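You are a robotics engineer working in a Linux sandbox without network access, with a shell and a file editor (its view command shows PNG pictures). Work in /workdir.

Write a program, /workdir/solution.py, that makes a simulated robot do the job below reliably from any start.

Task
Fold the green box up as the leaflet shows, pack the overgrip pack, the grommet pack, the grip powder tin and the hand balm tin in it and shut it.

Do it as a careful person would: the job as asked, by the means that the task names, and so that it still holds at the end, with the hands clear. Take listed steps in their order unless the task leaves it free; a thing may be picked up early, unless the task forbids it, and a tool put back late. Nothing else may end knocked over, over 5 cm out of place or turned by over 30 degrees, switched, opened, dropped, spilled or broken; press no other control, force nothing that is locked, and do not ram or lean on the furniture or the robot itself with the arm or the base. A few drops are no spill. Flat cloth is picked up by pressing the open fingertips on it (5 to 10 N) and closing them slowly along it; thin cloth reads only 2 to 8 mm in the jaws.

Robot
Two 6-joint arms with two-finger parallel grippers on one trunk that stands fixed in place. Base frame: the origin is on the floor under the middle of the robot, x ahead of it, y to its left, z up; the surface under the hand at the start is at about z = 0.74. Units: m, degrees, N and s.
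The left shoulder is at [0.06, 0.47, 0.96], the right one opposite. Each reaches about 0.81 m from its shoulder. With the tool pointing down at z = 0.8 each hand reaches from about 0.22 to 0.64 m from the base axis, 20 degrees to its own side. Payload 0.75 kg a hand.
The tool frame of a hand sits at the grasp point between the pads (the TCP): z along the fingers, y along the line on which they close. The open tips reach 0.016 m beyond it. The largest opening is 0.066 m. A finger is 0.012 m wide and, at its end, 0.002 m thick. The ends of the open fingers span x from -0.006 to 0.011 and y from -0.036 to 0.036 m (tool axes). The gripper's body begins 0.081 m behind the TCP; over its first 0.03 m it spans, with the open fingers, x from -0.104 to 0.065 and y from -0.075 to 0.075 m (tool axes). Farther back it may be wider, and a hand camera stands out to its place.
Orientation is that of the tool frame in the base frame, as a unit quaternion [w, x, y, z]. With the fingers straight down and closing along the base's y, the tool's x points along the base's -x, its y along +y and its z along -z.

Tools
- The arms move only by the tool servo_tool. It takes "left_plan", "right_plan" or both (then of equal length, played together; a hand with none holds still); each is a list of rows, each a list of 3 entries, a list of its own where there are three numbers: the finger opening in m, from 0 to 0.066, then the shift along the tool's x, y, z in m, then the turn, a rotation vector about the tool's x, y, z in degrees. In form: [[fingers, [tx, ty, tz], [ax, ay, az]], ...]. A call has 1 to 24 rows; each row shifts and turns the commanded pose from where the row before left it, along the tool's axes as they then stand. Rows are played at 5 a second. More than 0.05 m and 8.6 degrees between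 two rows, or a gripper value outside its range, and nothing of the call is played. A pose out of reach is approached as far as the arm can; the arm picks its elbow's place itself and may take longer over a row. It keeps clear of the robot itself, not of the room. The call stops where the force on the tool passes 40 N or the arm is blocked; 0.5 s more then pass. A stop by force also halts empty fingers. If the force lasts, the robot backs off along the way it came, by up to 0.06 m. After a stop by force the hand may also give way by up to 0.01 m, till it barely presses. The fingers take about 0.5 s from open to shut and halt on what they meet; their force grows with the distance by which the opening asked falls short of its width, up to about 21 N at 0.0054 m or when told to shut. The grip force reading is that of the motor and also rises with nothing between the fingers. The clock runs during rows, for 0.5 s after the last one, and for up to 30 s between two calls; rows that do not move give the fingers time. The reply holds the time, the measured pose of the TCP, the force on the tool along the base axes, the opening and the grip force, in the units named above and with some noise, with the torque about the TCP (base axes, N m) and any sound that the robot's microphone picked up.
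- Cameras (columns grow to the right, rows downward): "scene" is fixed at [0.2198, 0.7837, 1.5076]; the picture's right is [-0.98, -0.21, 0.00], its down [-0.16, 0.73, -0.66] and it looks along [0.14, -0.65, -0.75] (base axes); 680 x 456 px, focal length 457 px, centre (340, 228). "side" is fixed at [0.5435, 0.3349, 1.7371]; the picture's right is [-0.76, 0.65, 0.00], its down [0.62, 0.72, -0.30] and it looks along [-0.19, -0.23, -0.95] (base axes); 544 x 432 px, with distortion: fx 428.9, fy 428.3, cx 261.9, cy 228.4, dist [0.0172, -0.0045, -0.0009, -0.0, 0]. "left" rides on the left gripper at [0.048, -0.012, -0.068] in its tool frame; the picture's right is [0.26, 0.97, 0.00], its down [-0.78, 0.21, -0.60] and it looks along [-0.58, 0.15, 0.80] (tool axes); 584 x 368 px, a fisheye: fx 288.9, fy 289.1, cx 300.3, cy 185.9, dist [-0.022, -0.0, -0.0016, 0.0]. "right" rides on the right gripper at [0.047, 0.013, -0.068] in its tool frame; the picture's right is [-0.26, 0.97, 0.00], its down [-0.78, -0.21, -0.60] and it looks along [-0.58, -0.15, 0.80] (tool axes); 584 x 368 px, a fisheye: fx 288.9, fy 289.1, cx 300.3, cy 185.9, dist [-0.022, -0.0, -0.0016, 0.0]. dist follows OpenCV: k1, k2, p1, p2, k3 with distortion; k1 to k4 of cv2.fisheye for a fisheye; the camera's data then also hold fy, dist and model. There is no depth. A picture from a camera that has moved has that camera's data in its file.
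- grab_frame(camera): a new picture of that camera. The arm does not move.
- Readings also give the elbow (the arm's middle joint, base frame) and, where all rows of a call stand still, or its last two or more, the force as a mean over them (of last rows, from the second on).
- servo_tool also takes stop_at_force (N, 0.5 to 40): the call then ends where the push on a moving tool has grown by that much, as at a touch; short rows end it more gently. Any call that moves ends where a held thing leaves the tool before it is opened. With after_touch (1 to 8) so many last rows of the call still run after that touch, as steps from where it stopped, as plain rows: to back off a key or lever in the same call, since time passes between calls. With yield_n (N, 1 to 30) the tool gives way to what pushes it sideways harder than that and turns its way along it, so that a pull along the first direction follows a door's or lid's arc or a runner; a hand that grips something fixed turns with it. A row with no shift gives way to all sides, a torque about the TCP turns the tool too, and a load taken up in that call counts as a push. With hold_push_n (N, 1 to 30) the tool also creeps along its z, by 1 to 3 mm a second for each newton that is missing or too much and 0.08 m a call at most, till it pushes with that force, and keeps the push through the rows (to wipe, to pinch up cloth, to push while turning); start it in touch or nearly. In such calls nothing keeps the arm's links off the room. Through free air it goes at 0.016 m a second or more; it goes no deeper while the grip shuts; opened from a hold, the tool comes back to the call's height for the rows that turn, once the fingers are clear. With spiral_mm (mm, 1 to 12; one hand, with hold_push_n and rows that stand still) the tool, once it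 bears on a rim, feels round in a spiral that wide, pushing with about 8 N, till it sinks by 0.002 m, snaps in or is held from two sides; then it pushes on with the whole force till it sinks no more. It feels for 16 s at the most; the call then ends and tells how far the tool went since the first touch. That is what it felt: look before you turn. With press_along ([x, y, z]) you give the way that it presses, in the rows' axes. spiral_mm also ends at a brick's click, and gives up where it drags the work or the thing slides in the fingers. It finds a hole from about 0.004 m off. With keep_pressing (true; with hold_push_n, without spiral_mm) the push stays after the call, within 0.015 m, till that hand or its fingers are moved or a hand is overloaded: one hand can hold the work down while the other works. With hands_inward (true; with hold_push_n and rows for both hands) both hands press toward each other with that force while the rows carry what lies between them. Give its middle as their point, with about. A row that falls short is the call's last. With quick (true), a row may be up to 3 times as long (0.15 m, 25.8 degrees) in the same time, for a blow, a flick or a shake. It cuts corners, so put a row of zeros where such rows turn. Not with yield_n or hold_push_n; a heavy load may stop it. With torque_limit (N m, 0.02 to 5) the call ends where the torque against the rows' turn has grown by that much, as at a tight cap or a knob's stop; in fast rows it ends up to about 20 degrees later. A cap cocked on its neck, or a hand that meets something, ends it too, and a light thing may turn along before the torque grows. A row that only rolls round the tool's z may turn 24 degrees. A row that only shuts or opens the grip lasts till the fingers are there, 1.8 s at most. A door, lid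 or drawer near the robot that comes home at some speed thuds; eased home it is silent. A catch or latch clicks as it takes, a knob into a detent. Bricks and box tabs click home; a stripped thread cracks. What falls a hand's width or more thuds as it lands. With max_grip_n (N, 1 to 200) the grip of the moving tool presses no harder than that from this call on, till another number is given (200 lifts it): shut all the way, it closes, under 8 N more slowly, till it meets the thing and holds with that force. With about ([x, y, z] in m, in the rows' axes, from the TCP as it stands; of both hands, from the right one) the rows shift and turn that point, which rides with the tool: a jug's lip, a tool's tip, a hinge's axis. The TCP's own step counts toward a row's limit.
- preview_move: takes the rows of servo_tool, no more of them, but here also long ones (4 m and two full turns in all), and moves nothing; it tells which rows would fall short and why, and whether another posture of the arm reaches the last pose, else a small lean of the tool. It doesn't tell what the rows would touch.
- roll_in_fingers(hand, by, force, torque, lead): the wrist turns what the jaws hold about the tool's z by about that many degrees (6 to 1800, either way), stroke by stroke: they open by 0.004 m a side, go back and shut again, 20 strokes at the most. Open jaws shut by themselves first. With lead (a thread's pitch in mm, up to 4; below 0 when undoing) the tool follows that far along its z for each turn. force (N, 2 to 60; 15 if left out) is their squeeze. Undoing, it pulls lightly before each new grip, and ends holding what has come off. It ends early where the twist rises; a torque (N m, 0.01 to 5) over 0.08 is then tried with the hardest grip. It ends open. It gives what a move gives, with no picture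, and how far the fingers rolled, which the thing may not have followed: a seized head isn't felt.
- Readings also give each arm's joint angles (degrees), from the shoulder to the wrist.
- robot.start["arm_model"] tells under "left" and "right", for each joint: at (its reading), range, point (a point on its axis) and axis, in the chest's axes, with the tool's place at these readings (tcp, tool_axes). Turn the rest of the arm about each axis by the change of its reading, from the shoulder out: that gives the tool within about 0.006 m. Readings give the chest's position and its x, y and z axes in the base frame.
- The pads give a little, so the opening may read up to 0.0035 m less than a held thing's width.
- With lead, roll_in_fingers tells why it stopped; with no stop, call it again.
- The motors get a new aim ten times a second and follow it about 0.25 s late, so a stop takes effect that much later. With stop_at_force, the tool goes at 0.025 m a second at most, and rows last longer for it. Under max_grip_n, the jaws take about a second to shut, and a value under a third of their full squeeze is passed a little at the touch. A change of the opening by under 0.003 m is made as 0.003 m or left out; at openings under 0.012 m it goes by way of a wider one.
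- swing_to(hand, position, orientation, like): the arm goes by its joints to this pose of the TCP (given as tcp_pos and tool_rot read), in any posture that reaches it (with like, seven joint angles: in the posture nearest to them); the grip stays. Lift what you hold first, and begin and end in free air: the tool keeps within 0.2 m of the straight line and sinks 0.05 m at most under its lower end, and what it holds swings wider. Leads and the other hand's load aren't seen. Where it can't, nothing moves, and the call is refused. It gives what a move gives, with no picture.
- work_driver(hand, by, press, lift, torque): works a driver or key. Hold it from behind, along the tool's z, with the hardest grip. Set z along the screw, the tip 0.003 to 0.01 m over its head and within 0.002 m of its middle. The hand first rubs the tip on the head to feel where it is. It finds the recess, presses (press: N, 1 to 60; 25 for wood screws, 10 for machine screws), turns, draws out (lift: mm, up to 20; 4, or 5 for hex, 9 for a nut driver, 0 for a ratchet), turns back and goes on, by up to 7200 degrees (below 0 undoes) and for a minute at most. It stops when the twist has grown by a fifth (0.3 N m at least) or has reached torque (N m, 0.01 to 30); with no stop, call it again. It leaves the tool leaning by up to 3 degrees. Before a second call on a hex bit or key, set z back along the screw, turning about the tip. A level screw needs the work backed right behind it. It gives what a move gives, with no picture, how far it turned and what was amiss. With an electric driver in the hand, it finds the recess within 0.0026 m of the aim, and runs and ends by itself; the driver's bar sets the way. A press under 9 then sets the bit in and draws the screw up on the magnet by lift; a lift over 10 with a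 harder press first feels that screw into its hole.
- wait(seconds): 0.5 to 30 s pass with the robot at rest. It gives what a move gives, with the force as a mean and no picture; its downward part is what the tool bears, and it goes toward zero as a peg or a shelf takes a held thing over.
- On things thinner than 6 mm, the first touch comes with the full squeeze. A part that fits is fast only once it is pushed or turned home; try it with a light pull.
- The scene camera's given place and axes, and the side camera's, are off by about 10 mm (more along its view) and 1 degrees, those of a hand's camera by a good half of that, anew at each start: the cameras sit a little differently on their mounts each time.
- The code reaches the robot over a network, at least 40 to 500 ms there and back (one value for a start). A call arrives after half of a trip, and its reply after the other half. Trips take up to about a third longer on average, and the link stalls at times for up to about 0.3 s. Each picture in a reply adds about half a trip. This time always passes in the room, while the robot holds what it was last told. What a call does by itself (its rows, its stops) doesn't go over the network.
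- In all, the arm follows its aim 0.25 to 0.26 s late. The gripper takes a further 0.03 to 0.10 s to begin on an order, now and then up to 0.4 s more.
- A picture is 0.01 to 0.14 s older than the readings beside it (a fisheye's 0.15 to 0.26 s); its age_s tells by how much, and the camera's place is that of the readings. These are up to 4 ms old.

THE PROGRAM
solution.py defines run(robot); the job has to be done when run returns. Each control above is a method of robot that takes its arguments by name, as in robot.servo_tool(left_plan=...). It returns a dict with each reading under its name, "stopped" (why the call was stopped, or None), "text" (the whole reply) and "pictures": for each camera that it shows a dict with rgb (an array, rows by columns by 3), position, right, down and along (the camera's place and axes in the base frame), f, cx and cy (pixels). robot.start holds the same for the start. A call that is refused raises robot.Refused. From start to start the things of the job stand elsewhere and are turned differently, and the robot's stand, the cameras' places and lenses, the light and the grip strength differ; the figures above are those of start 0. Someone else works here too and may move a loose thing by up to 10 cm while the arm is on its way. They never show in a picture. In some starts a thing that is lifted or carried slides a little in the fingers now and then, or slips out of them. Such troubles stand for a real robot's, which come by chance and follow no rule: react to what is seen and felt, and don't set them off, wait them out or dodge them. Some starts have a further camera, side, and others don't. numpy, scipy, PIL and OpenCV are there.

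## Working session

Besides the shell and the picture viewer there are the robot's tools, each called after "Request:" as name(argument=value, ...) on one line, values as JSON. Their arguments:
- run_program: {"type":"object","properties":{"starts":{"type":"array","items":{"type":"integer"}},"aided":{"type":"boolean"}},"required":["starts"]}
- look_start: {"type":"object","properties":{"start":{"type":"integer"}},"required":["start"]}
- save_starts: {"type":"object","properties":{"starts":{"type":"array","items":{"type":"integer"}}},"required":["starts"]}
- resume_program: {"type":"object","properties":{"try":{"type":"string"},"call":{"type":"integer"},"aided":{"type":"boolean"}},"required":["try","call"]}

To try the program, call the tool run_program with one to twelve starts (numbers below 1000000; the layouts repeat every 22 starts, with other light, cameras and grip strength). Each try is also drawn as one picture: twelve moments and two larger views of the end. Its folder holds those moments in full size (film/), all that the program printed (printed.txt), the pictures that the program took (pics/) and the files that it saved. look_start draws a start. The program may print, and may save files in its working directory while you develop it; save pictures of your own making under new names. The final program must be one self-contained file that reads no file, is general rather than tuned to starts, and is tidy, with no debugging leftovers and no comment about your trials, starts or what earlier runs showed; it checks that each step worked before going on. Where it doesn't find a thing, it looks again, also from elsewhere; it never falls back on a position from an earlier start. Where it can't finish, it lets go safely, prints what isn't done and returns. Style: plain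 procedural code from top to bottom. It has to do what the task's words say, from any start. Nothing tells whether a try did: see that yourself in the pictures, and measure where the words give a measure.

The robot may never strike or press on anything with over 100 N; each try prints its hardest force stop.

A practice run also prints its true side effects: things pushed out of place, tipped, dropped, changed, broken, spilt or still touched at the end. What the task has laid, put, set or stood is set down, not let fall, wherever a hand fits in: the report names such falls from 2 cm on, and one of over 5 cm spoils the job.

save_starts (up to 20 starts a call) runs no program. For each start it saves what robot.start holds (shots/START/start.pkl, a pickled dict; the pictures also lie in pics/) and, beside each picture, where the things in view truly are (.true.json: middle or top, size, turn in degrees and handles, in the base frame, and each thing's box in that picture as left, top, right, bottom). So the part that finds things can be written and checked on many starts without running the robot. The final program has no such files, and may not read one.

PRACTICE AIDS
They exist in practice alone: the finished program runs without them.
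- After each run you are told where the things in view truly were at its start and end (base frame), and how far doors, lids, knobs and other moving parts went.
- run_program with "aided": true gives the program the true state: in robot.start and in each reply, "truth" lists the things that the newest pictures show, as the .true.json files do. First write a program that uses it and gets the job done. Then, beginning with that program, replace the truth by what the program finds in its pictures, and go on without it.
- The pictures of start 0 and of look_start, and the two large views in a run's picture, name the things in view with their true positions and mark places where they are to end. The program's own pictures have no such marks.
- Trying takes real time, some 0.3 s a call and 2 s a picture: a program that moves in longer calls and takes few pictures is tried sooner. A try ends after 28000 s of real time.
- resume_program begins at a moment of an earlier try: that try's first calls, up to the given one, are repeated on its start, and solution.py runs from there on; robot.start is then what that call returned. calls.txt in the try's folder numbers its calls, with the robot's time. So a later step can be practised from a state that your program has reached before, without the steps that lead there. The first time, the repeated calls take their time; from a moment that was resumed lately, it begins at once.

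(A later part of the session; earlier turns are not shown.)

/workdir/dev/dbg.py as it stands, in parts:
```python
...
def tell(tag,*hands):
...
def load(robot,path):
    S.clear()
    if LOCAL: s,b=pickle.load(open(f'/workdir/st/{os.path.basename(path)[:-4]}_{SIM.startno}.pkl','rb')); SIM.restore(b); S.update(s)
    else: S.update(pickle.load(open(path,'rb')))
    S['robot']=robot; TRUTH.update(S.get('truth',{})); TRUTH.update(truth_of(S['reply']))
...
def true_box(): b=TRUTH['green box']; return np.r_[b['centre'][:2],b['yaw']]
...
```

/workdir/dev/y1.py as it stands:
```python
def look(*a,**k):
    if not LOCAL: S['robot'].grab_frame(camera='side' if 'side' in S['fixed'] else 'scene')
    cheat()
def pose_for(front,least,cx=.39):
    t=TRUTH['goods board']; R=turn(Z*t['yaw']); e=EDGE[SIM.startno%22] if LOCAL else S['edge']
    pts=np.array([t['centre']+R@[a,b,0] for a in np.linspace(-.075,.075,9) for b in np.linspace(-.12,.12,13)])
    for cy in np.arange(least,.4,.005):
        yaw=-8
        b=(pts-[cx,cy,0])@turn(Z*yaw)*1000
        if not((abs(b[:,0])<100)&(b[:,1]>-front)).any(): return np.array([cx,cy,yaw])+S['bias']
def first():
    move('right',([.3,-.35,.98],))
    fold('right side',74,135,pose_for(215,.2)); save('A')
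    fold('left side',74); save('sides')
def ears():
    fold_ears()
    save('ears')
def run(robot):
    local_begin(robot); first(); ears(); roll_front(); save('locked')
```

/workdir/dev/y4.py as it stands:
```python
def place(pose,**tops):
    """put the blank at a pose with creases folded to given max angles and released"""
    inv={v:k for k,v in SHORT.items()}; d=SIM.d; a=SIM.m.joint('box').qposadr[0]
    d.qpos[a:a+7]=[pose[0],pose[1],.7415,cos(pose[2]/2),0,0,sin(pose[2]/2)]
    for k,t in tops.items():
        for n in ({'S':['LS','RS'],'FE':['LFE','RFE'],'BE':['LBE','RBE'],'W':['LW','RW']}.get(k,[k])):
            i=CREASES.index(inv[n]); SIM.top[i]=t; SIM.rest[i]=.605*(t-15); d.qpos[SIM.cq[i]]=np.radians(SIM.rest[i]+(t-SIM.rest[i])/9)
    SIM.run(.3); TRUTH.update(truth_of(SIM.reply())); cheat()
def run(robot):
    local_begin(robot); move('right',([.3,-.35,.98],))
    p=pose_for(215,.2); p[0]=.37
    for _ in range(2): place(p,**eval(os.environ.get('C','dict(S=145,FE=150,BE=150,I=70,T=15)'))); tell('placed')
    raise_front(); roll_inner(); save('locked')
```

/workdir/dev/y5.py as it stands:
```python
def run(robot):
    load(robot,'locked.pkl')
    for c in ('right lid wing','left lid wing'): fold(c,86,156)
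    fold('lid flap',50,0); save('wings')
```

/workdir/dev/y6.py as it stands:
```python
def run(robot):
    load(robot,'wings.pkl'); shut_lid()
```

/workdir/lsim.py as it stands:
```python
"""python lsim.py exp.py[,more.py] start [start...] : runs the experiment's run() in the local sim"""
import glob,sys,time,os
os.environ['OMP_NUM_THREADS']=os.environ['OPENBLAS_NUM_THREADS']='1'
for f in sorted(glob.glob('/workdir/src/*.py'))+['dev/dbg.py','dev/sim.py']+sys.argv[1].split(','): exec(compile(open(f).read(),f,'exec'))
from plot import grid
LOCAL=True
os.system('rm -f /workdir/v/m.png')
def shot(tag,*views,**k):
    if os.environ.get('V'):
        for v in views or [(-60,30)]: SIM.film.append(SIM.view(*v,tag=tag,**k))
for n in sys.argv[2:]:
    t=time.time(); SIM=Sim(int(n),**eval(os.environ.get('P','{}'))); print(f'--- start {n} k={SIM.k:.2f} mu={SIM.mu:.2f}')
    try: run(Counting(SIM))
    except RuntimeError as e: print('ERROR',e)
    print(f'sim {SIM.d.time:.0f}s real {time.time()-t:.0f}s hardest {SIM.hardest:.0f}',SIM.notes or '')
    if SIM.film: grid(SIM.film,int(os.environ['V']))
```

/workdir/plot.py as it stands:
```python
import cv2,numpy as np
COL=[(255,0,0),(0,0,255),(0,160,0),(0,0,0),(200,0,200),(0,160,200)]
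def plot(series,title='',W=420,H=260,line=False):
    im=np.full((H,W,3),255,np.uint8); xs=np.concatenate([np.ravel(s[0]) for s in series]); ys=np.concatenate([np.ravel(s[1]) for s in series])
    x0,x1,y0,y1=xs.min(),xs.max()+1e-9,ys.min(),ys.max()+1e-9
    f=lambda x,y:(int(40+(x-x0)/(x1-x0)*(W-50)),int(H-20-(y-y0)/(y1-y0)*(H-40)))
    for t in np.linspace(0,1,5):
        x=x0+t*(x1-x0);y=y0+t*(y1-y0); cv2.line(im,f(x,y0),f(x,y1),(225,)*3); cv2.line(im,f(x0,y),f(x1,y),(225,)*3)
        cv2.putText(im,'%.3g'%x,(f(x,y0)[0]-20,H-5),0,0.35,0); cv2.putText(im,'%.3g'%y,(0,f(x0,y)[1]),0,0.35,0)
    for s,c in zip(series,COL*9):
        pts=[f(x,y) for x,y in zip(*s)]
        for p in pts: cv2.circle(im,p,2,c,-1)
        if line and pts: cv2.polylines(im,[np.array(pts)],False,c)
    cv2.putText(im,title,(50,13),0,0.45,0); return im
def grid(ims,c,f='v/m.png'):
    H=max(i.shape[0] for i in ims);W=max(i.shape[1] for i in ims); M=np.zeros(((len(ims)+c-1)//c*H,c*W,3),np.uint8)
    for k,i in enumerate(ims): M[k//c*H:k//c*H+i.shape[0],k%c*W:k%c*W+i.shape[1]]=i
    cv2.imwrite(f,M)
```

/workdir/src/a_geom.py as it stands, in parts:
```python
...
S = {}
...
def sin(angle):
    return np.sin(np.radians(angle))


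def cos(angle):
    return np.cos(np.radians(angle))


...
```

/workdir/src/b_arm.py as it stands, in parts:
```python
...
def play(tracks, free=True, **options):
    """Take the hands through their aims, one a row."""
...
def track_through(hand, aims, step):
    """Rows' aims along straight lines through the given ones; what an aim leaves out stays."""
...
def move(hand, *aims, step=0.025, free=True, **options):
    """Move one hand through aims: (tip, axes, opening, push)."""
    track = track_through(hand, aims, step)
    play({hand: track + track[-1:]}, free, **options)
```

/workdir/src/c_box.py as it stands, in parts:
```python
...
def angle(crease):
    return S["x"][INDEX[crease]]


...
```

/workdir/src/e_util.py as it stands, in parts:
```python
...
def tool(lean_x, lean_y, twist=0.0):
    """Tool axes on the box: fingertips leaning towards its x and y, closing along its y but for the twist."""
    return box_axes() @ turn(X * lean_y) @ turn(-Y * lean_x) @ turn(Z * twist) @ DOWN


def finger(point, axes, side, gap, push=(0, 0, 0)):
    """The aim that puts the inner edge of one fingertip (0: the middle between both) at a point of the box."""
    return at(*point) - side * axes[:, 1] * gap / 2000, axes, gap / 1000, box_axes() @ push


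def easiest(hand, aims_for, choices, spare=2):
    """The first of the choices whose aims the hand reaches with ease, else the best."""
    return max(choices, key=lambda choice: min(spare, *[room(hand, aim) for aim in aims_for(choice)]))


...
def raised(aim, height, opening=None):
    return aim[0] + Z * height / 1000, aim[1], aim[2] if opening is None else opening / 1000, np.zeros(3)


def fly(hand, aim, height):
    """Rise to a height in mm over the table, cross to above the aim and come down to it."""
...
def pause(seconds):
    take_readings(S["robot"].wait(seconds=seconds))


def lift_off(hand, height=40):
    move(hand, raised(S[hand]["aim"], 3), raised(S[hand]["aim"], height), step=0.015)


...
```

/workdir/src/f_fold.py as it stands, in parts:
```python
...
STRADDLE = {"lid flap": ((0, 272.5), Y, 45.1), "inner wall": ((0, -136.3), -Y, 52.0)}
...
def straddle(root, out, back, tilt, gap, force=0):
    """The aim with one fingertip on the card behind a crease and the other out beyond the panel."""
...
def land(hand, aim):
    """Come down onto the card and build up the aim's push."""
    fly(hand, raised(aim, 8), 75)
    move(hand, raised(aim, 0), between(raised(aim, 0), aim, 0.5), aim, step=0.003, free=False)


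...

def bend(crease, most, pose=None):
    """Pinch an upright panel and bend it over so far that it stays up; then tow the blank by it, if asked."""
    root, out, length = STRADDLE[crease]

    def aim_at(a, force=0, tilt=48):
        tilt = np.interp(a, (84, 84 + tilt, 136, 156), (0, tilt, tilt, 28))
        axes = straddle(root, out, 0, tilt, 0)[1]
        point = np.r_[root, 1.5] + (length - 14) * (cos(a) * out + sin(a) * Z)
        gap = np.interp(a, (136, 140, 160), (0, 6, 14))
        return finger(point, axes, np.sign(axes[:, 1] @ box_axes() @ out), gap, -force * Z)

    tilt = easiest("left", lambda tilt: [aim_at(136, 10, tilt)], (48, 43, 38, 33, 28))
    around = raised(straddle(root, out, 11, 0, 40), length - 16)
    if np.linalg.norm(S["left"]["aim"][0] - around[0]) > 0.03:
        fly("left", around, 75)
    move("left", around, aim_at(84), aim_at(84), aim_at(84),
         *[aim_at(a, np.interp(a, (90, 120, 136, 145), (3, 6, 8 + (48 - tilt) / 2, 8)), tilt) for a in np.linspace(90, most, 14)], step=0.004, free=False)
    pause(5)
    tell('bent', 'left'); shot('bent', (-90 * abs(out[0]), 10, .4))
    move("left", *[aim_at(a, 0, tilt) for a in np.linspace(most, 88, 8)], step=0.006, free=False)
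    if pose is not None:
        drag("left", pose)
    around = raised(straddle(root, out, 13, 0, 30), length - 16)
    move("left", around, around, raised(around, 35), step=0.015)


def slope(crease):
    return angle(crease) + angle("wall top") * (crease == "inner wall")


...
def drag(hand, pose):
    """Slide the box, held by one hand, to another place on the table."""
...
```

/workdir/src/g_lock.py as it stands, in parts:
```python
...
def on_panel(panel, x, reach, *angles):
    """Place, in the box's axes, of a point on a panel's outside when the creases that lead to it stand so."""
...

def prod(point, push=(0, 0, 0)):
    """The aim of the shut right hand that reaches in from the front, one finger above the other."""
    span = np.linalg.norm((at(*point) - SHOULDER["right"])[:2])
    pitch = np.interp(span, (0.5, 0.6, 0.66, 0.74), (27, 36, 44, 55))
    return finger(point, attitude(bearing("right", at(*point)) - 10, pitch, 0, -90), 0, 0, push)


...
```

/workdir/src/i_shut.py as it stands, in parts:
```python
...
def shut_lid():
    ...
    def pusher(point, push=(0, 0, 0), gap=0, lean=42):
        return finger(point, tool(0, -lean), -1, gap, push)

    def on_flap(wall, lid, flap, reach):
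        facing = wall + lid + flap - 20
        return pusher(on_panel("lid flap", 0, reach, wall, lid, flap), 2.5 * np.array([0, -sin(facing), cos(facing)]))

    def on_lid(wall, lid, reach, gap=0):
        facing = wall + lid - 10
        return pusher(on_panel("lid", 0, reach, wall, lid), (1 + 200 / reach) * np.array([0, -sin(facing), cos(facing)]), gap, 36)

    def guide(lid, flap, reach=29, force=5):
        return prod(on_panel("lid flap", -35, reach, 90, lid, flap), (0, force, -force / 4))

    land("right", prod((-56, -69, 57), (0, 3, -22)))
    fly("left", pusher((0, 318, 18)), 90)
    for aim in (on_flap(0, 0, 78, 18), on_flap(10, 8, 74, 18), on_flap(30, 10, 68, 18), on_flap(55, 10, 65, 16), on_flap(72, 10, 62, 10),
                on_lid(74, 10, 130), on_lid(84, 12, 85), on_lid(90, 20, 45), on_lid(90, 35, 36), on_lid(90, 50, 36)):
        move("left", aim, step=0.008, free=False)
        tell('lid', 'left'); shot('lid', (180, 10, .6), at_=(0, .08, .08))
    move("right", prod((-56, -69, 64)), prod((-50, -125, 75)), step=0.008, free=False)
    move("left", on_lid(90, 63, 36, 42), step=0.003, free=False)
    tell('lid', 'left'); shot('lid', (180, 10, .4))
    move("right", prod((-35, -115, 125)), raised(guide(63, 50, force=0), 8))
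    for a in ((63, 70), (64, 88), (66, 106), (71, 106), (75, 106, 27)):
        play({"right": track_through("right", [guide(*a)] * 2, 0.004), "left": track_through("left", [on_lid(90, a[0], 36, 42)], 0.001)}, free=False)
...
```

View /workdir/v/m.png

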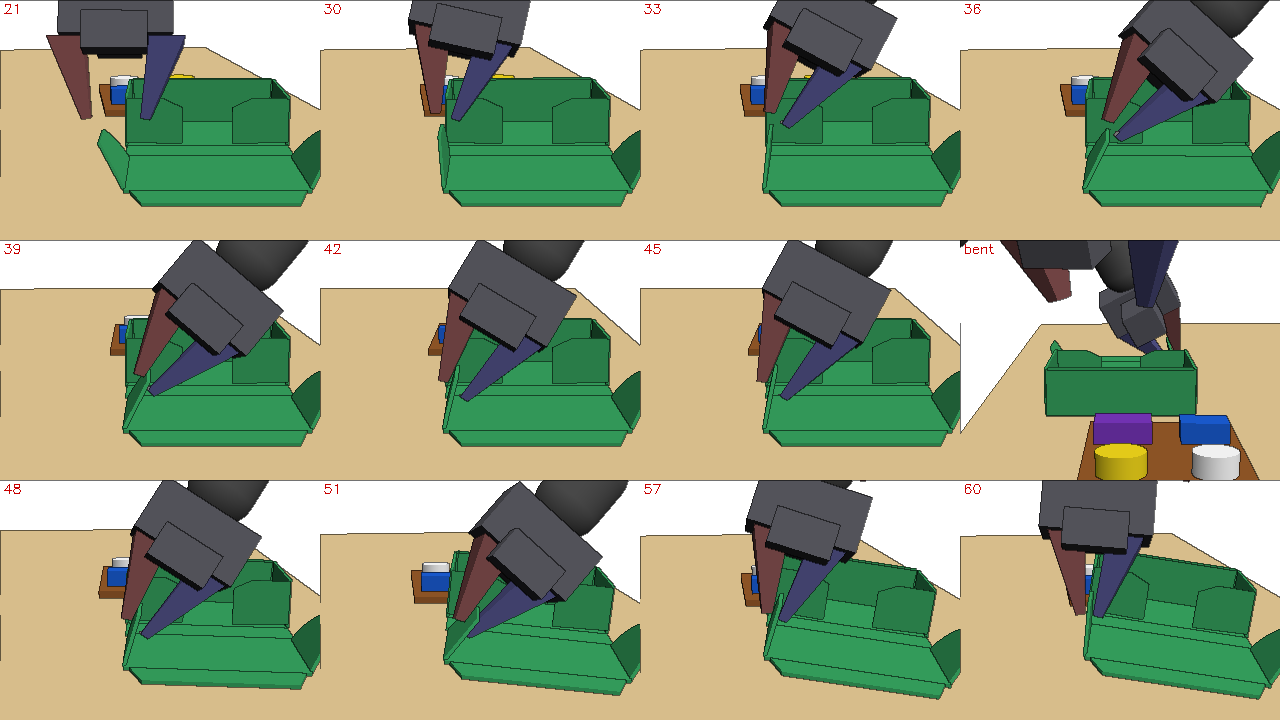

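```bash
cd /workdir; python - <<'E'
s=open('src/f_fold.py').read()
a=s.index('def bend('); b=s.index('def slope(')
s=s[:a]+'''def bend(crease, most, pose=None):
    """Pinch an upright panel and bend it over so far that it stays up; then tow the blank by it, if asked."""
    root, out, length = STRADDLE[crease]

    def aim_at(a, force=0, tilt=48):
        point = np.r_[root, 1.5] + (length - 15) * (cos(a) * out + sin(a) * Z)
        return finger(point, straddle(root, out, 0, min(tilt, a - 84), 0)[1], 0, 0, -force * Z)

    tilt = easiest("left", lambda tilt: [aim_at(most, 15, tilt)], (48, 43, 38, 33, 28))
    around = raised(straddle(root, out, 13, 0, 44), length - 20)
    if np.linalg.norm(S["left"]["aim"][0] - around[0]) > 0.03:
        fly("left", around, 75)
    move("left", around, aim_at(84), aim_at(84), free=False)
    tell('pinched', 'left')
    move("left", *[aim_at(a, 4, tilt) for a in np.linspace(90, 86 + tilt, 6)], step=0.005, free=False)
    tell('tilted', 'left')
    move("left", *[aim_at(a, 11, tilt) for a in np.linspace(90 + tilt, most, 6)], step=0.004, free=False, max_grip_n=8)
    pause(5)
    tell('bent', 'left'); shot('bent', (90 * abs(out[0]), 10, .4))
    move("left", *[aim_at(a, 0, tilt) for a in np.linspace(most, 90, 7)], step=0.006, free=False, max_grip_n=200)
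    if pose is not None:
        drag("left", pose)
    around = raised(straddle(root, out, 15, 0, 30), length - 16)
    move("left", around, around, raised(around, 35), step=0.015)


'''+s[b:]
open('src/f_fold.py','w').write(s)
E
cat > dev/t.py <<'E'
def run(robot):
    load(robot,'locked.pkl')
    for _ in range(2): place(true_box(),W=104)
    for w in('right','left'): bend(w+' lid wing',156); look(); tell('rest')
E
V=4 python lsim.py dev/y1.py,dev/y4.py,dev/t.py 0 | sed 's/.FE.T:.//g' | cut -c1-150
```

```text
--- start 0 k=0.17 mu=0.41
[70] pinched: F=90 T=90 I=90 LS=90 RS=90 LFE=90 LBE=89 RFE=90 RBE=89 LW=59 RW=89 x=365 y=109 yaw=-7 |l miss 1,-1,4 g2/19 |L1/RW:17 L-1/RW:19    
[73] tilted: RW=133 x=361 y=111 |l miss -1,0,-2 g3/19 |L1/RW:19 L-1/RW:18    
[80] bent: RW=151 |l miss 1,0,-0 g9/8 |L1/RW:13 L-1/RW:4    
[85] rest: RW=91 x=364  
[91] pinched: LW=75 x=369 |l miss 4,1,1 g6/19 |L1/LW:21 L-1/LW:20    
[94] tilted: LW=138 x=364 y=113 |l miss -0,1,-1 g3/19 |L1/LW:17 L-1/LW:21    
[101] bent: LW=158 |l miss -0,1,-3 g8/8 |L1/LW:5 L-1/LW:12    
[106] rest: LW=95 RW=89  
sim 106s real 7s hardest 39 
```

```bash
cd /workdir; python lsim.py dev/y1.py,dev/y5.py 0 | sed 's/.FE.T:.//g' | cut -c1-110 | grep -v 'rest:  *$' | tail -9;  V=5 python lsim.py dev/y1.py,dev/y6.py 0 | sed 's/.FE.T:.//g' | cut -c1-190
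```

```text
[244] rest: LW=91 x=362  
[257] rocked: Fl=19 |l miss -1,3,-1 g47/10 |L-1/Lid:25    
[270] STOP:  force 
force
[285] rocked: Fl=68 y=112 |l miss -0,4,-0 g44/4 |L1/Fl:6 L-1/Lid:21    
[291] rest: Fl=34  
[303] upright: Fl=108 |l miss -0,3,-0 g11/1 |L1/Fl:7 L-1/Lid:18    
[307] rest: Fl=60 y=111  
sim 307s real 34s hardest 43 
--- start 0 k=0.17 mu=0.41
[321] lid: F=90 T=91 I=90 Lid=2 Fl=69 LS=90 RS=90 LFE=90 LBE=88 RFE=90 RBE=88 LW=91 RW=86 x=362 y=111 yaw=-4 |l miss -1,-1,1 g-2/16 |L-1/Fl:2 R1/T:5 R-1/T:17    
[323] lid: B=11 Lid=9 Fl=66 |l miss -1,-1,1 g-2/16 |L-1/Fl:1 R1/T:5 R-1/T:18 F/LFE:1 F/RFE:1   I/LFE:1  
[326] lid: B=26 Lid=14 |l miss -1,-1,1 g-2/16 |L-1/Fl:2 R1/T:5 R-1/T:18 F/LFE:1 F/RFE:1   I/RFE:1  
[330] lid: B=50 Fl=71 |l miss -1,-1,-0 g-2/16 |L-1/Fl:2 R1/T:5 R-1/T:17    
[332] lid: B=65 Fl=74 |l miss -1,-2,0 g-2/16 |L1/Fl:3 R1/T:5 R-1/T:18   
[334] lid: B=53 Lid=26 Fl=105 |l miss 1,-2,4 g-2/15 |L1/Fl:6 R1/T:5 R-1/T:18   
[336] lid: B=14 Lid=88 |l miss 1,-5,5 g-2/15 |L1/Fl:6 R1/T:5 R-1/T:18   
[338] lid: B=9 Lid=52 Fl=104 |l miss -2,-4,3 g-2/16 |left palm/Fl:4 R1/T:5 R-1/T:17  !!{'left palm/lid flap': (3.6)}  
[340] lid: B=4 Lid=58 Fl=116 |l miss -2,-4,2 g-2/16 |left palm/Fl:4 R1/T:5 R-1/T:17  !!{'left palm/lid flap': (4.5)}  
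[341] lid: B=20 Lid=40 Fl=65 |l miss -4,-4,-3 g-2/16 |R1/T:5 R-1/T:17   !!{'left palm/lid flap': (4.7)}  
[346] lid: tilt=4 |l miss -4,-2,-3 g42/0 | !!{'left palm/lid flap': (0.3), 'left wrist/lid flap': (0.3)}  
[350] (63, 70):  |r miss -3,5,3 g-2/16 | !!{'left wrist/lid flap': (0.2)}  
[352] (64, 88):  |r miss -3,4,1 g-2/16 | !!{'left wrist/lid flap': (0.1)}  
[354] (66, 106):  |r miss -4,4,2 g-2/16 | !!{'left wrist/lid flap': (0.2)}  
[355] (71, 106):  |r miss -5,4,2 g-2/16 | !!{'left wrist/lid flap': (0.1)}  
[357] (75, 106, 27):  |r miss -4,4,2 g-2/16 | !!{'left wrist/lid flap': (0.3)}  
[360] let go: Lid=38 |l miss -4,-0,-4 g42/0 | !!{'left wrist/lid flap': (0.2)}  
[366] pressed: B=18 Lid=36 tilt=0 |r miss -1,-4,-8 g-2/15 |R-1/T:6 !!{'left wrist/lid flap': (0.3)}  
[371] shut: B=23 Lid=39 Fl=51 y=106 !!{'left palm/lid flap': (1.0)}  
sim 371s real 11s hardest 43 
```

```bash
cd /workdir; python - <<'E'
s=open('src/i_shut.py').read()
s=s.replace('''    def on_lid(''','''    def under_corner(wall, depth):
        return pusher(on_panel("lid flap", 0, 0, wall, 10, 60) + depth * np.array([0, -0.34, -1]), (0, -2, 0.5))

    def on_lid(''')
s=s.replace('''on_flap(10, 8, 74, 18), on_flap(30, 10, 68, 18), on_flap(55, 10, 65, 16), on_flap(72, 10, 62, 10),
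                on_lid(74, 10, 130), on_lid(84, 12, 85), on_lid(90, 20, 45), on_lid(90, 35, 36), on_lid(90, 50, 36)):''','''on_flap(10, 8, 72, 14), on_flap(25, 10, 68, 6), under_corner(35, 18), under_corner(50, 45),
                on_lid(64, 10, 75), on_lid(76, 14, 42), on_lid(90, 18, 34), on_lid(90, 35, 36), on_lid(90, 50, 36)):''')
open('src/i_shut.py','w').write(s)
E
V=5 python lsim.py dev/y1.py,dev/y6.py 0 | sed 's/.FE.T:.//g; s/[FI].[LR]FE:.//g; s/R-*1.T:[0-9]*//g' | cut -c1-170
```

```text
--- start 0 k=0.17 mu=0.41
[321] lid: F=90 T=91 I=90 Lid=2 Fl=69 LS=90 RS=90 LFE=90 LBE=88 RFE=90 RBE=88 LW=91 RW=86 x=362 y=111 yaw=-4 |l miss -1,-1,1 g-2/16 |L-1/Fl:2      
[323] lid: B=10 Lid=8 Fl=67 |l miss -1,-1,1 g-2/16 |L-1/Fl:2         
[326] lid: B=19 Lid=15 |l miss -0,-0,1 g-2/15 |L-1/Fl:3       
[328] lid: B=2 Lid=45 Fl=80 |l miss 1,2,3 g-2/16 |L1/Fl:1 L-1/Fl:6         
[330] lid: B=-0 Lid=17 Fl=61 |l miss 2,-3,6 g-2/16 |      
[332] lid:  |l miss -1,-2,1 g-2/16 |      
[334] lid:  |l miss -2,-6,2 g-2/16 |      
[336] lid:  |l miss -4,-6,1 g-2/16 |      
[337] lid:  |l miss -4,-4,-1 g-2/16 |      
[339] lid:  |l miss -4,-4,-3 g-2/16 |      
[344] lid:  |l miss -4,-2,-3 g42/0 |  
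[348] (63, 70):  |r miss -3,5,3 g-2/16 |  
[350] (64, 88):  |r miss -3,4,1 g-2/16 |  
[351] (66, 106):  |r miss -4,4,2 g-2/16 |  
[353] (71, 106):  |r miss -5,4,2 g-2/16 |  
[355] (75, 106, 27):  |r miss -4,4,1 g-2/16 |  
[358] let go:  |l miss -4,-0,-4 g42/0 |  
[364] pressed:  |r miss -1,-4,-8 g-2/15 |  
[369] shut:   
sim 369s real 9s hardest 43 
```

```bash
cd /workdir; cat > src/i_shut.py <<'E'
# ---------------------------------------------------------------- the lid

def from_behind(point, facing=0, force=0, lean=42, gap=0):
    """The aim of the left hand that reaches in from behind the box and pushes on a face that is turned so far."""
    return finger(point, tool(0, -lean), -1, gap, force * np.array([0, -sin(facing), cos(facing)]))


def hold_box():
    land("right", prod((-56, -69, 57), (0, 3, -22)))


def raise_back():
    """Bring the back wall up once by pushing on the lid's flap, so that the hand gets behind it later."""
    def on_flap(wall, lid, reach, force=2):
        flap = angle("lid flap") + 4 * force
        return from_behind(on_panel("lid flap", 0, reach, wall, lid, flap), wall + lid + flap - 20, force)

    hold_box()
    fly("left", from_behind((0, 318, 16)), 90)
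    arc = [(0, 0, 16), (10, 8, 17), (25, 10, 18), (40, 10, 19), (55, 10, 20), (70, 10, 21), (85, 10, 22), (88, 24, 23), (88, 34, 24)]
    for a in arc:
        move("left", on_flap(*a), step=0.012, free=False)
        tell('up', 'left'); shot('lid', (180, 10, .6), at_=(0, .08, .08))
    pause(5)
    move("left", *[on_flap(wall, lid, 24, 0) for wall, lid in ((80, 25), (65, 20), (50, 12), (40, 8))], step=0.015, free=False)
    look(); tell('rest')


def shut_lid():
    """Push back wall and lid over with the left hand, and tuck the flap in with the right one."""
    def on_lid(wall, lid, reach, lean, gap=0, force=1):
        return from_behind(on_panel("lid", 0, reach, wall, lid), wall + lid - 10, force * np.interp(lid, (15, 40), (3, 7)), lean, gap)

    def guide(lid, flap, reach=29, force=5):
        return prod(on_panel("lid flap", -35, reach, 90, lid, flap), (0, force, -force / 4))

    wall, lid = angle("back wall"), angle("lid")
    edge = on_panel("lid", 0, 143, wall, lid)
    move("left", from_behind(edge + [0, 35, 20]), from_behind((0, edge[1] + 15, 60), lean=55), on_lid(wall - 8, lid, 20, 60, force=0))
    for aim in (on_lid(wall + 5, lid + 6, 21, 60), on_lid(70, lid + 6, 23, 50), on_lid(90, lid + 8, 27, 40), on_lid(90, 35, 32, 36), on_lid(90, 50, 36, 36)):
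        move("left", aim, step=0.006, free=False)
        tell('lid', 'left'); shot('lid', (180, 10, .6), at_=(0, .08, .08))
    move("right", prod((-56, -69, 64)), prod((-50, -125, 75)), step=0.008, free=False)
    move("left", on_lid(90, 63, 36, 36, 42), step=0.003, free=False)
    tell('lid', 'left'); shot('lid', (180, 10, .4))
    move("right", prod((-35, -115, 125)), raised(guide(63, 50, force=0), 8))
    for a in ((63, 70), (64, 88), (66, 106), (71, 106), (75, 106, 27)):
        play({"right": track_through("right", [guide(*a)] * 2, 0.004), "left": track_through("left", [on_lid(90, a[0], 36, 36, 42)], 0.001)}, free=False)
        tell(f'{a}', 'right'); shot('flap', (180, 10, .4))
    move("right", prod((-35, -85, 72)), prod((-35, -90, 110)), prod((-20, -45, 108)), step=0.01, free=False)
    tell('let go', 'left')
    move("right", prod((-20, -55, 57), (0, 0, -10)), step=0.005, free=False)
    pause(3)
    tell('pressed', 'right'); shot('flap', (180, 10, .4))
    lift_off("left", 80)
    lift_off("right", 80)
    look(); tell('shut'); shot('flap', (180, 10, .4))


E
cat > flt <<'E'
#!/bin/bash
sed 's/.FE.T:[0-9]*//g; s/[FI].[LR]FE:[0-9]*//g; s/R-*1.T:[0-9]*//g; s/  */ /g' | cut -c1-${1:-170}
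E
chmod +x flt; V=6 python lsim.py dev/y1.py,<(echo 'def run(robot):
    load(robot,"wings.pkl"); raise_back(); shut_lid()') 0 | ./flt
```

```text
--- start 0 k=0.17 mu=0.41
[321] up: F=90 T=91 I=90 Fl=67 LS=90 RS=90 LFE=90 LBE=88 RFE=90 RBE=88 LW=91 RW=86 x=362 y=111 yaw=-4 |l miss -1,-0,1 g-2/16 |L-1/Fl:2 
[323] up: B=10 Lid=8 Fl=65 |l miss -1,-1,1 g-2/16 |L-1/Fl:1 
[325] up: B=21 Lid=14 |l miss -1,-0,0 g-2/16 |L-1/Fl:2 
[327] up: B=36 Fl=68 |l miss -1,-1,0 g-2/16 |L-1/Fl:2 
[329] up: B=51 |l miss -1,-1,0 g-2/16 |L-1/Fl:2 
[331] up: B=67 |l miss -1,0,-1 g-2/16 |L1/Fl:1 
[333] up: B=82 Fl=70 LBE=89 RBE=89 |l miss -1,-1,-1 g-2/16 |L1/Fl:2 
[335] up: B=90 Lid=19 Fl=75 |l miss -1,-1,-0 g-2/16 |L1/Fl:2 
[336] up: Lid=30 |l miss -2,-0,-0 g-2/16 |L1/Fl:2 
[346] rest: B=48 Lid=10 Fl=60 
[351] lid: B=56 |l miss -0,-3,1 g-2/16 |L-1/Lid:1 
[353] lid: B=72 |l miss -1,-2,1 g-2/16 |L-1/Lid:2 
[355] lid: B=90 Lid=18 |l miss -1,-1,-1 g-2/15 |L-1/Lid:4 B/LBE:1 B/RBE:1 
[356] lid: Lid=20 x=363 y=102 yaw=-6 tilt=3 |l miss 2,-2,1 g-2/16 |L-1/Lid:5 B/LBE:2 B/RBE:2 
[357] lid: B=63 Lid=14 Fl=59 x=351 y=54 yaw=-1 |l miss -3,-4,-3 g-2/16 |board/F:1 LS/R-1:2 !!{'left palm/lid': (0.6), 'board/front wall': (0.8)} 
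[363] lid: B=66 Lid=10 |l miss -4,-2,-4 g42/0 |board/F:1 L-1/Lid:1 !!{'board/front wall': (1.4), 'left palm/lid': (0.4)} 
[367] (63, 70): |r miss -2,4,1 g-2/16 |board/F:1 L-1/Lid:1 !!{'board/front wall': (0.8)} 
[368] (64, 88): |r miss -2,3,1 g-2/16 |board/F:1 L-1/Lid:1 !!{'board/front wall': (1.0)} 
[370] (66, 106): |r miss -3,4,1 g-2/16 |board/F:1 L-1/Lid:1 !!{'board/front wall': (1.2)} 
[372] (71, 106): |r miss -4,4,1 g-2/16 |board/F:2 L-1/Lid:2 !!{'board/front wall': (2.1)} 
[373] (75, 106, 27): B=67 |r miss -3,4,1 g-2/16 |board/F:2 L-1/Lid:2 !!{'board/front wall': (2.0)} 
[377] let go: |l miss -3,0,-5 g42/1 |board/F:2 L-1/Lid:2 !!{'board/front wall': (2.2)} 
[383] pressed: |r miss -3,-9,-16 g-2/16 |board/F:2 L-1/Lid:2 !!{'board/front wall': (2.1)} 
[388] shut: B=55 y=52 tilt=17 !!{'board/front wall': (1.8)} 
sim 388s real 12s hardest 43 
```

```bash
cd /workdir; python - <<'E'
s=open('src/g_lock.py').read()
s=s.replace("def prod(point, push=(0, 0, 0)):","def prod(point, push=(0, 0, 0), gap=0):").replace("pitch, 0, -90), 0, 0, push)","pitch, 0, -90), 0, gap, push)").replace("of the shut right hand","of the right hand")
open('src/g_lock.py','w').write(s)
s=open('src/i_shut.py').read()
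s=s.replace('''    land("right", prod((-56, -69, 57), (0, 3, -22)))''','''    """Set the right hand's fingers astride the front wall and bear down on it."""
    fly("right", prod((-35, -88, 78), gap=50), 90)
    move("right", prod((-25, -72, 50), gap=50), prod((-25, -72, 46), gap=30), prod((-25, -72, 40), (0, 0, -16), 30), step=0.008, free=False)
    tell('hold', 'right')''')
s=s.replace('''move("right", prod((-56, -69, 64)), prod((-50, -125, 75)), step=0.008, free=False)''','''move("right", prod((-25, -72, 44), gap=42), prod((-35, -92, 60), gap=42), prod((-45, -125, 75)), step=0.008, free=False)''')
open('src/i_shut.py','w').write(s)
E
echo 'def run(robot):
    load(robot,"wings.pkl"); raise_back(); shut_lid()' > dev/y6.py; V=6 python lsim.py dev/y1.py,dev/y6.py 0 | grep -v ' up:' | ./flt 200
```

```text
--- start 0 k=0.17 mu=0.41
[315] hold: F=89 T=91 I=90 B=-4 Lid=-2 Fl=60 LS=90 RS=90 LFE=90 LBE=88 RFE=90 RBE=88 LW=91 RW=86 x=362 y=105 yaw=-4 tilt=6 |r miss -1,-7,-12 g31/5 |I/R1:9 F/R-1:5 
[347] rest: x=382 y=87 tilt=65 !!{'left palm/lid': (0.3)} 
[351] STOP: force 
ERROR force
sim 351s real 6s hardest 44 
```

```bash
cd /workdir; python - <<'E'
s=open('src/i_shut.py').read()
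a=s.index('    """Set the right hand'); b=s.index('def raise_back')
s=s[:a]+'''    land("right", prod((-30, -69, 57), (0, 4, -24)))
    tell('hold', 'right')


'''+s[b:]
s=s.replace('''move("right", prod((-25, -72, 44), gap=42), prod((-35, -92, 60), gap=42), prod((-45, -125, 75)), step=0.008, free=False)''','''move("right", prod((-30, -70, 64)), prod((-45, -125, 75)), step=0.008, free=False)''')
s=s.replace("on_lid(70, lid + 6, 23, 50), on_lid(90, lid + 8, 27, 40), on_lid(90, 35, 32, 36), on_lid(90, 50, 36, 36)","on_lid(70, lid + 6, 35, 50), on_lid(88, lid + 6, 55, 40), on_lid(90, 35, 55, 36), on_lid(90, 50, 52, 36)")
s=s.replace("(15, 40), (3, 7)","(15, 40), (3, 5)").replace("on_lid(90, 63, 36, 36, 42)","on_lid(90, 63, 47, 36, 56)").replace("on_lid(90, a[0], 36, 36, 42)","on_lid(90, a[0], 47, 36 - 0.6 * (a[0] - 63), 56)")
open('src/i_shut.py','w').write(s)
E
V=6 python lsim.py dev/y1.py,dev/y6.py 0 | grep -v ' up:' | ./flt 200
```

```text
--- start 0 k=0.17 mu=0.41
[314] hold: F=90 T=91 I=90 Fl=60 LS=90 RS=90 LFE=90 LBE=88 RFE=90 RBE=88 LW=91 RW=86 x=362 y=111 yaw=-4 |r miss -1,-0,-3 g-2/14 | 
[346] rest: B=48 Lid=10 Fl=60 
[351] lid: B=56 |l miss -0,-3,1 g-2/16 |L-1/Lid:1 
[353] lid: B=72 Lid=12 |l miss -1,-2,1 g-2/16 |L-1/Lid:1 
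[355] lid: B=88 Lid=17 |l miss -1,-3,-0 g-2/16 |L-1/Lid:2 
[357] lid: B=90 Lid=35 |l miss -1,-2,-0 g-2/16 |L-1/Lid:3 B/LBE:1 B/RBE:1 
[359] lid: Lid=41 y=106 yaw=-6 |l miss 3,-1,5 g-2/16 |L1/Lid:1 L-1/Lid:17 B/LBE:2 B/RBE:2 RW/RS:26 
[365] lid: B=75 Lid=20 x=354 y=53 yaw=-2 |l miss -2,-2,-3 g56/0 |board/F:1 L-1/Lid:2 !!{'lid flap/right palm': (0.1), 'board/front wall': (2.7)} 
[369] (63, 70): |r miss -3,4,1 g-2/16 |board/F:1 L-1/Lid:2 !!{'board/front wall': (0.9)} 
[371] (64, 88): |r miss -2,3,1 g-2/16 |board/F:2 L-1/Lid:2 !!{'board/front wall': (2.3)} 
[372] (66, 106): |r miss -4,4,1 g-2/16 |board/F:2 L-1/Lid:2 !!{'board/front wall': (2.1)} 
[374] (71, 106): B=76 |r miss -4,4,1 g-2/16 |board/F:3 L-1/Lid:3 !!{'board/front wall': (2.7)} 
[375] (75, 106, 27): |r miss -3,4,1 g-2/16 |board/F:3 L-1/Lid:3 !!{'board/front wall': (2.9)} 
[379] let go: |l miss -1,0,-3 g56/1 |board/F:2 L-1/Lid:2 !!{'board/front wall': (2.9)} 
[385] pressed: |r miss -3,-9,-16 g-2/16 |board/F:2 L-1/Lid:2 !!{'board/front wall': (2.4)} 
[390] shut: B=56 Lid=18 y=52 tilt=18 !!{'board/front wall': (2.2)} 
sim 390s real 13s hardest 43 
```

```bash
cd /workdir; echo 'def run(robot):
    load(robot,"wings.pkl"); fold("right lid wing",90,164); raise_back(); save("back"); shut_lid()' > dev/y6.py; sed -i 's/fold(c,86,156)/fold(c,90,164)/' dev/y5.py; V=6 python lsim.py dev/y1.py,dev/y6.py 0 | grep -v ' up:' | ./flt 200
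```

```text
--- start 0 k=0.17 mu=0.41
[314] pinched: F=90 T=90 I=90 Fl=60 LS=90 RS=90 LFE=90 LBE=88 RFE=90 RBE=88 LW=91 RW=89 x=367 y=109 yaw=-3 |l miss 0,-0,0 g3/19 |L1/RW:19 L-1/RW:19 
[317] tilted: LW=89 RW=137 x=360 y=111 |l miss -2,0,-3 g3/19 |L1/RW:21 L-1/RW:21 
[324] bent: RW=154 |l miss 1,0,-0 g9/8 |L1/RW:14 L-1/RW:3 
[330] rest: RW=94 x=366 
[337] hold: |r miss -3,-1,-3 g-2/14 | 
[371] rest: B=48 Lid=10 Fl=60 
[375] lid: B=55 |l miss -0,-2,2 g-2/16 |L-1/Lid:1 
[378] lid: B=72 Lid=11 |l miss -1,-2,1 g-2/16 |L-1/Lid:1 
[380] lid: B=88 Lid=16 |l miss 0,-1,0 g-2/16 |L-1/Lid:2 
[382] lid: B=90 Lid=34 |l miss 0,-1,1 g-2/16 |L-1/Lid:3 B/LBE:1 B/RBE:1 
[383] lid: Lid=45 |l miss 0,1,3 g-2/15 |L1/Lid:4 L-1/Lid:14 Fl/R1:8 B/LBE:2 B/RBE:2 
[390] lid: B=72 Lid=23 Fl=57 x=359 y=53 |l miss -3,-1,-1 g56/0 |board/F:1 L-1/Lid:1 !!{'board/front wall': (6.5)} 
[394] (63, 70): |r miss -4,3,1 g-2/16 |board/F:1 L-1/Lid:2 !!{'board/front wall': (1.2)} 
[395] (64, 88): |r miss -4,4,1 g-2/16 |board/F:2 L-1/Lid:2 !!{'board/front wall': (2.0)} 
[397] (66, 106): B=74 |r miss -3,4,1 g-2/16 |board/F:2 L-1/Lid:2 !!{'board/front wall': (2.3)} 
[399] (71, 106): |r miss -4,5,2 g-2/16 |board/F:2 L-1/Lid:2 !!{'board/front wall': (2.3)} 
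[400] (75, 106, 27): B=75 |r miss -3,4,1 g-2/16 |board/F:2 L-1/Lid:3 !!{'board/front wall': (2.4)} 
[403] let go: |l miss -2,1,-2 g56/1 |board/F:3 L-1/Lid:2 !!{'board/front wall': (2.6)} 
[410] pressed: |r miss -3,-8,-15 g-2/16 |board/F:2 L-1/Lid:2 !!{'board/front wall': (2.5)} 
[414] shut: B=56 Lid=20 tilt=16 !!{'board/front wall': (2.2)} 
sim 414s real 16s hardest 43 
```

```bash
cd /workdir; python - <<'E'
s=open('src/i_shut.py').read()
s=s.replace("on_lid(90, 35, 55, 36), on_lid(90, 50, 52, 36)","on_lid(90, 26, 100, 36), on_lid(90, 36, 132, 36), on_lid(90, 39, 126, 36)")
s=s.replace("force * np.interp(lid, (15, 40), (3, 5))","force * min(4, 250 / reach)")
s=s.replace('''move("left", on_lid(90, 63, 47, 36, 56), step=0.003, free=False)''','''move("left", on_lid(90, 48, 125, 36), on_lid(90, 58, 120, 36), on_lid(90, 63, 90, 36), on_lid(90, 63, 47, 15), on_lid(90, 63, 47, 15, 66),
         on_lid(90, 63, 47, 36, 66), on_lid(90, 63, 47, 36, 56), step=0.005, free=False)''')
open('src/i_shut.py','w').write(s)
E
echo 'def run(robot):
    load(robot,"back.pkl"); shut_lid()' > dev/y7.py; V=5 python lsim.py dev/y1.py,dev/y7.py 0 | ./flt 200 | tail -15
```

```text
[378] lid: B=72 Lid=12 |l miss -1,-3,2 g-2/16 |L-1/Lid:1 
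[380] lid: B=88 Lid=17 |l miss -0,-2,1 g-2/16 |L-1/Lid:2 
[383] lid: B=90 Lid=25 |l miss -0,-1,0 g-2/16 |L-1/Lid:2 B/LBE:1 B/RBE:1 
[385] lid: T=90 B=53 Lid=12 Fl=58 LW=87 x=372 y=59 yaw=-14 tilt=46 |l miss -0,-1,1 g-2/16 | 
[387] lid: B=60 tilt=42 |l miss 1,-1,1 g-2/16 |B/L-1:2 
[399] lid: B=56 Lid=10 Fl=54 LW=81 x=360 y=52 yaw=-2 tilt=15 |l miss -0,-2,2 g56/0 |board/F:1 L-1/Lid:1 !!{'board/front wall': (8.2), 'left lid wing/right fisheye': (0.9), 'left lid wing/right palm': 
[403] (63, 70): |r miss -4,4,2 g-2/16 |board/F:1 L-1/Lid:1 !!{'board/front wall': (1.8)} 
[404] (64, 88): |r miss -4,5,2 g-2/16 | !!{'board/front wall': (0.4)} 
[406] (66, 106): |r miss -4,4,1 g-2/16 |board/F:1 L-1/Lid:1 !!{'board/front wall': (1.6)} 
[408] (71, 106): |r miss -4,4,2 g-2/16 |board/F:1 L-1/Lid:1 !!{'board/front wall': (1.7)} 
[409] (75, 106, 27): B=58 |r miss -5,4,2 g-2/16 |board/F:1 L-1/Lid:1 !!{'board/front wall': (1.4)} 
[412] let go: |l miss -2,-1,-2 g56/0 |board/F:1 !!{'board/front wall': (1.0)} 
[419] pressed: |r miss -4,-8,-15 g-2/16 |L-1/Lid:1 !!{'board/front wall': (0.7)} 
[423] shut: B=55 y=51 tilt=20 !!{'board/front wall': (1.2)} 
sim 423s real 8s hardest 43 
```

```bash
cd /workdir; python - <<'E'
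s=open('src/i_shut.py').read()
s=s.replace("on_lid(90, 26, 100, 36), on_lid(90, 36, 132, 36), on_lid(90, 39, 126, 36)","on_lid(90, 35, 53, 36), on_lid(90, 37, 130, 36), on_lid(90, 39, 124, 36)")
open('src/i_shut.py','w').write(s)
E
V=5 python lsim.py dev/y1.py,dev/y7.py 0 | ./flt 200 | tail -15
```

```text
[378] lid: B=72 Lid=12 |l miss -1,-3,2 g-2/16 |L-1/Lid:1 
[380] lid: B=88 Lid=17 |l miss -0,-2,1 g-2/16 |L-1/Lid:2 
[382] lid: B=90 Lid=35 |l miss -0,-1,1 g-2/16 |L-1/Lid:3 B/LBE:1 B/RBE:1 
[385] lid: Fl=59 tilt=2 |l miss 1,-0,1 g-2/16 |L-1/Lid:1 B/LBE:1 B/RBE:1 
[387] lid: B=53 Lid=14 LW=84 x=368 y=58 yaw=-11 tilt=45 |l miss -0,-2,0 g-2/16 |B/L-1:1 floor/R1:1 
[399] lid: T=90 B=56 Lid=12 x=359 y=52 yaw=-2 tilt=15 |l miss -0,-2,2 g56/0 |board/F:1 L-1/Lid:1 !!{'board/front wall': (1.2), 'left palm/lid': (0.7)} 
[403] (63, 70): |r miss -4,4,2 g-2/16 |board/F:1 !!{'board/front wall': (1.4)} 
[404] (64, 88): |r miss -4,5,2 g-2/16 | !!{'board/front wall': (0.4)} 
[406] (66, 106): |r miss -4,4,1 g-2/16 |board/F:1 L-1/Lid:1 !!{'board/front wall': (1.3)} 
[408] (71, 106): |r miss -4,4,2 g-2/16 |board/F:2 L-1/Lid:1 !!{'board/front wall': (2.0)} 
[409] (75, 106, 27): B=59 |r miss -5,4,2 g-2/16 |board/F:2 L-1/Lid:1 !!{'board/front wall': (1.5)} 
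[413] let go: |l miss -2,-0,-2 g56/0 |board/F:2 L-1/Lid:1 !!{'board/front wall': (1.6)} 
[419] pressed: |r miss -4,-8,-15 g-2/16 |board/F:1 L-1/Lid:1 !!{'board/front wall': (1.5)} 
[424] shut: B=56 y=51 tilt=20 !!{'board/front wall': (1.0)} 
sim 424s real 7s hardest 43 
```

```bash
cd /workdir; cat > src/i_shut.py <<'E'
# ---------------------------------------------------------------- the lid

def from_behind(point, facing=0, force=0, lean=42, gap=0):
    """The aim of the left hand that reaches in from behind the box and pushes on a face that is turned so far."""
    return finger(point, tool(0, -lean), -1, gap, force * np.array([0, -sin(facing), cos(facing)]))


def raise_lid():
    """Hold the box by its front wall, and bring back wall and lid over by pushing on the flap."""
    def on_flap(wall, lid, reach, lean=42, gap=0):
        flap = angle("lid flap") + 8
        return from_behind(on_panel("lid flap", 20, reach, wall, lid, flap), min(170, wall + lid + flap - 20), 2, lean, gap)

    land("right", prod((-40, -71.5, 57), (0, 4, -24)))
    tell('hold', 'right')
    fly("left", from_behind((20, 318, 16)), 90)
    for a in [(0, 0, 14), (10, 8, 15), (25, 10, 16), (40, 10, 17), (55, 10, 18), (70, 10, 19), (85, 10, 20), (90, 20, 22), (90, 33, 24)]:
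        move("left", on_flap(*a), step=0.012, free=False)
        tell('up', 'left')
    move("right", prod((-40, -72, 64)), prod((-45, -125, 70)), step=0.008, free=False)
    for a in [(90, 42, 24, 30), (90, 52, 24, 20), (90, 62, 24, 12), (90, 62, 24, 10, 60)]:
        move("left", on_flap(*a), step=0.006, free=False)
        tell('over', 'left'); shot('lid', (180, 10, .4), at_=(0, 0, .08))


def tuck_flap():
    """Hold the lid by its hinge with the left hand, and guide the flap in with the right one."""
    def on_lid(lid, reach, lean, gap=56):
        return from_behind(on_panel("lid", 20, reach, 90, lid), 170, min(4, 250 / reach), lean, gap)

    def guide(lid, flap, reach=29, force=5):
        return prod(on_panel("lid flap", -35, reach, 90, lid, flap), (0, force, -force / 4))

    for a in ((58, 160, 34, 60), (62, 125, 28, 60), (62, 47, 24, 66), (63, 47, 38, 66), (63, 47, 38)):
        move("left", on_lid(*a), step=0.006, free=False)
        tell('lid', 'left'); shot('lid', (180, 10, .4), at_=(0, 0, .08))
    move("right", prod((-35, -115, 125)), raised(guide(63, 50, force=0), 8))
    for a in ((63, 70), (64, 88), (66, 106), (71, 106), (75, 106, 27)):
        play({"right": track_through("right", [guide(*a)] * 2, 0.004), "left": track_through("left", [on_lid(a[0], 47, 38 - 0.6 * (a[0] - 63))], 0.001)}, free=False)
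        tell(f'{a}', 'right'); shot('flap', (180, 10, .4), at_=(0, 0, .08))
    move("right", prod((-35, -85, 72)), prod((-35, -90, 110)), prod((-20, -45, 108)), step=0.01, free=False)
    tell('let go', 'left')
    lift_off("left", 80)
    move("right", prod((-20, -55, 57), (0, 0, -10)), step=0.005, free=False)
    pause(3)
    tell('pressed', 'right'); shot('flap', (180, 10, .4), at_=(0, 0, .08))
    lift_off("right", 80)
    look(); tell('shut')


E
echo 'def run(robot):
    load(robot,"wings.pkl"); fold("right lid wing",90,164); fold("left lid wing",92,164); save("wings")' > dev/y6.py; python lsim.py dev/y1.py,dev/y6.py 0 | tail -2;  echo 'def run(robot):
    load(robot,"wings.pkl"); raise_lid(); tuck_flap()' > dev/y7.py; V=5 python lsim.py dev/y1.py,dev/y7.py 0 | ./flt 160 | tail -21
```

```text
[351] rest: LW=95 RW=93 x=366  
sim 351s real 7s hardest 43 
[379] up: B=82 Fl=67 LBE=89 RBE=89 |l miss -0,-1,-1 g-2/16 |L1/Fl:2 
[380] up: B=90 Lid=19 Fl=69 |l miss -0,-1,-0 g-2/16 |L1/Fl:2 
[382] up: Lid=32 |l miss -0,-1,-0 g-2/16 |L1/Fl:2 
[387] over: Lid=40 |l miss -1,-1,0 g-2/16 |L1/Fl:2 
[389] over: Lid=50 |l miss -1,-1,-0 g-2/16 |L1/Fl:2 B/LBE:1 
[391] over: Lid=60 |l miss -1,-1,-0 g-2/16 |L1/Fl:2 
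[393] over: B=40 Lid=22 Fl=59 y=163 yaw=-1 tilt=19 |l miss -1,0,-2 g60/0 | 
[395] lid: B=44 Lid=24 y=158 tilt=0 |l miss -1,-1,-2 g60/0 | 
[397] lid: |l miss -0,0,-2 g60/0 | 
[401] lid: |l miss -3,0,-4 g66/0 | 
[402] lid: tilt=6 |l miss -2,0,-3 g66/0 | !!{'left wrist/lid flap': (0.2)} 
[403] lid: tilt=4 |l miss -4,-1,-4 g56/0 | !!{'left wrist/lid flap': (0.2)} 
[407] (63, 70): |r miss -4,4,2 g-2/16 | !!{'left wrist/lid flap': (0.1)} 
[409] (64, 88): |r miss -3,4,2 g-2/16 | !!{'left wrist/lid flap': (0.1)} 
[411] (66, 106): B=43 |r miss -3,3,2 g-2/16 | !!{'left wrist/lid flap': (0.2)} 
[412] (71, 106): tilt=0 |r miss -4,4,3 g-2/16 | !!{'left wrist/lid flap': (0.1)} 
[414] (75, 106, 27): |r miss -3,4,2 g-2/16 | 
[417] let go: |l miss -2,1,-3 g56/0 | 
[426] pressed: |r miss -3,-8,-15 g-2/16 | 
[428] shut: 
sim 428s real 9s hardest 43 
```

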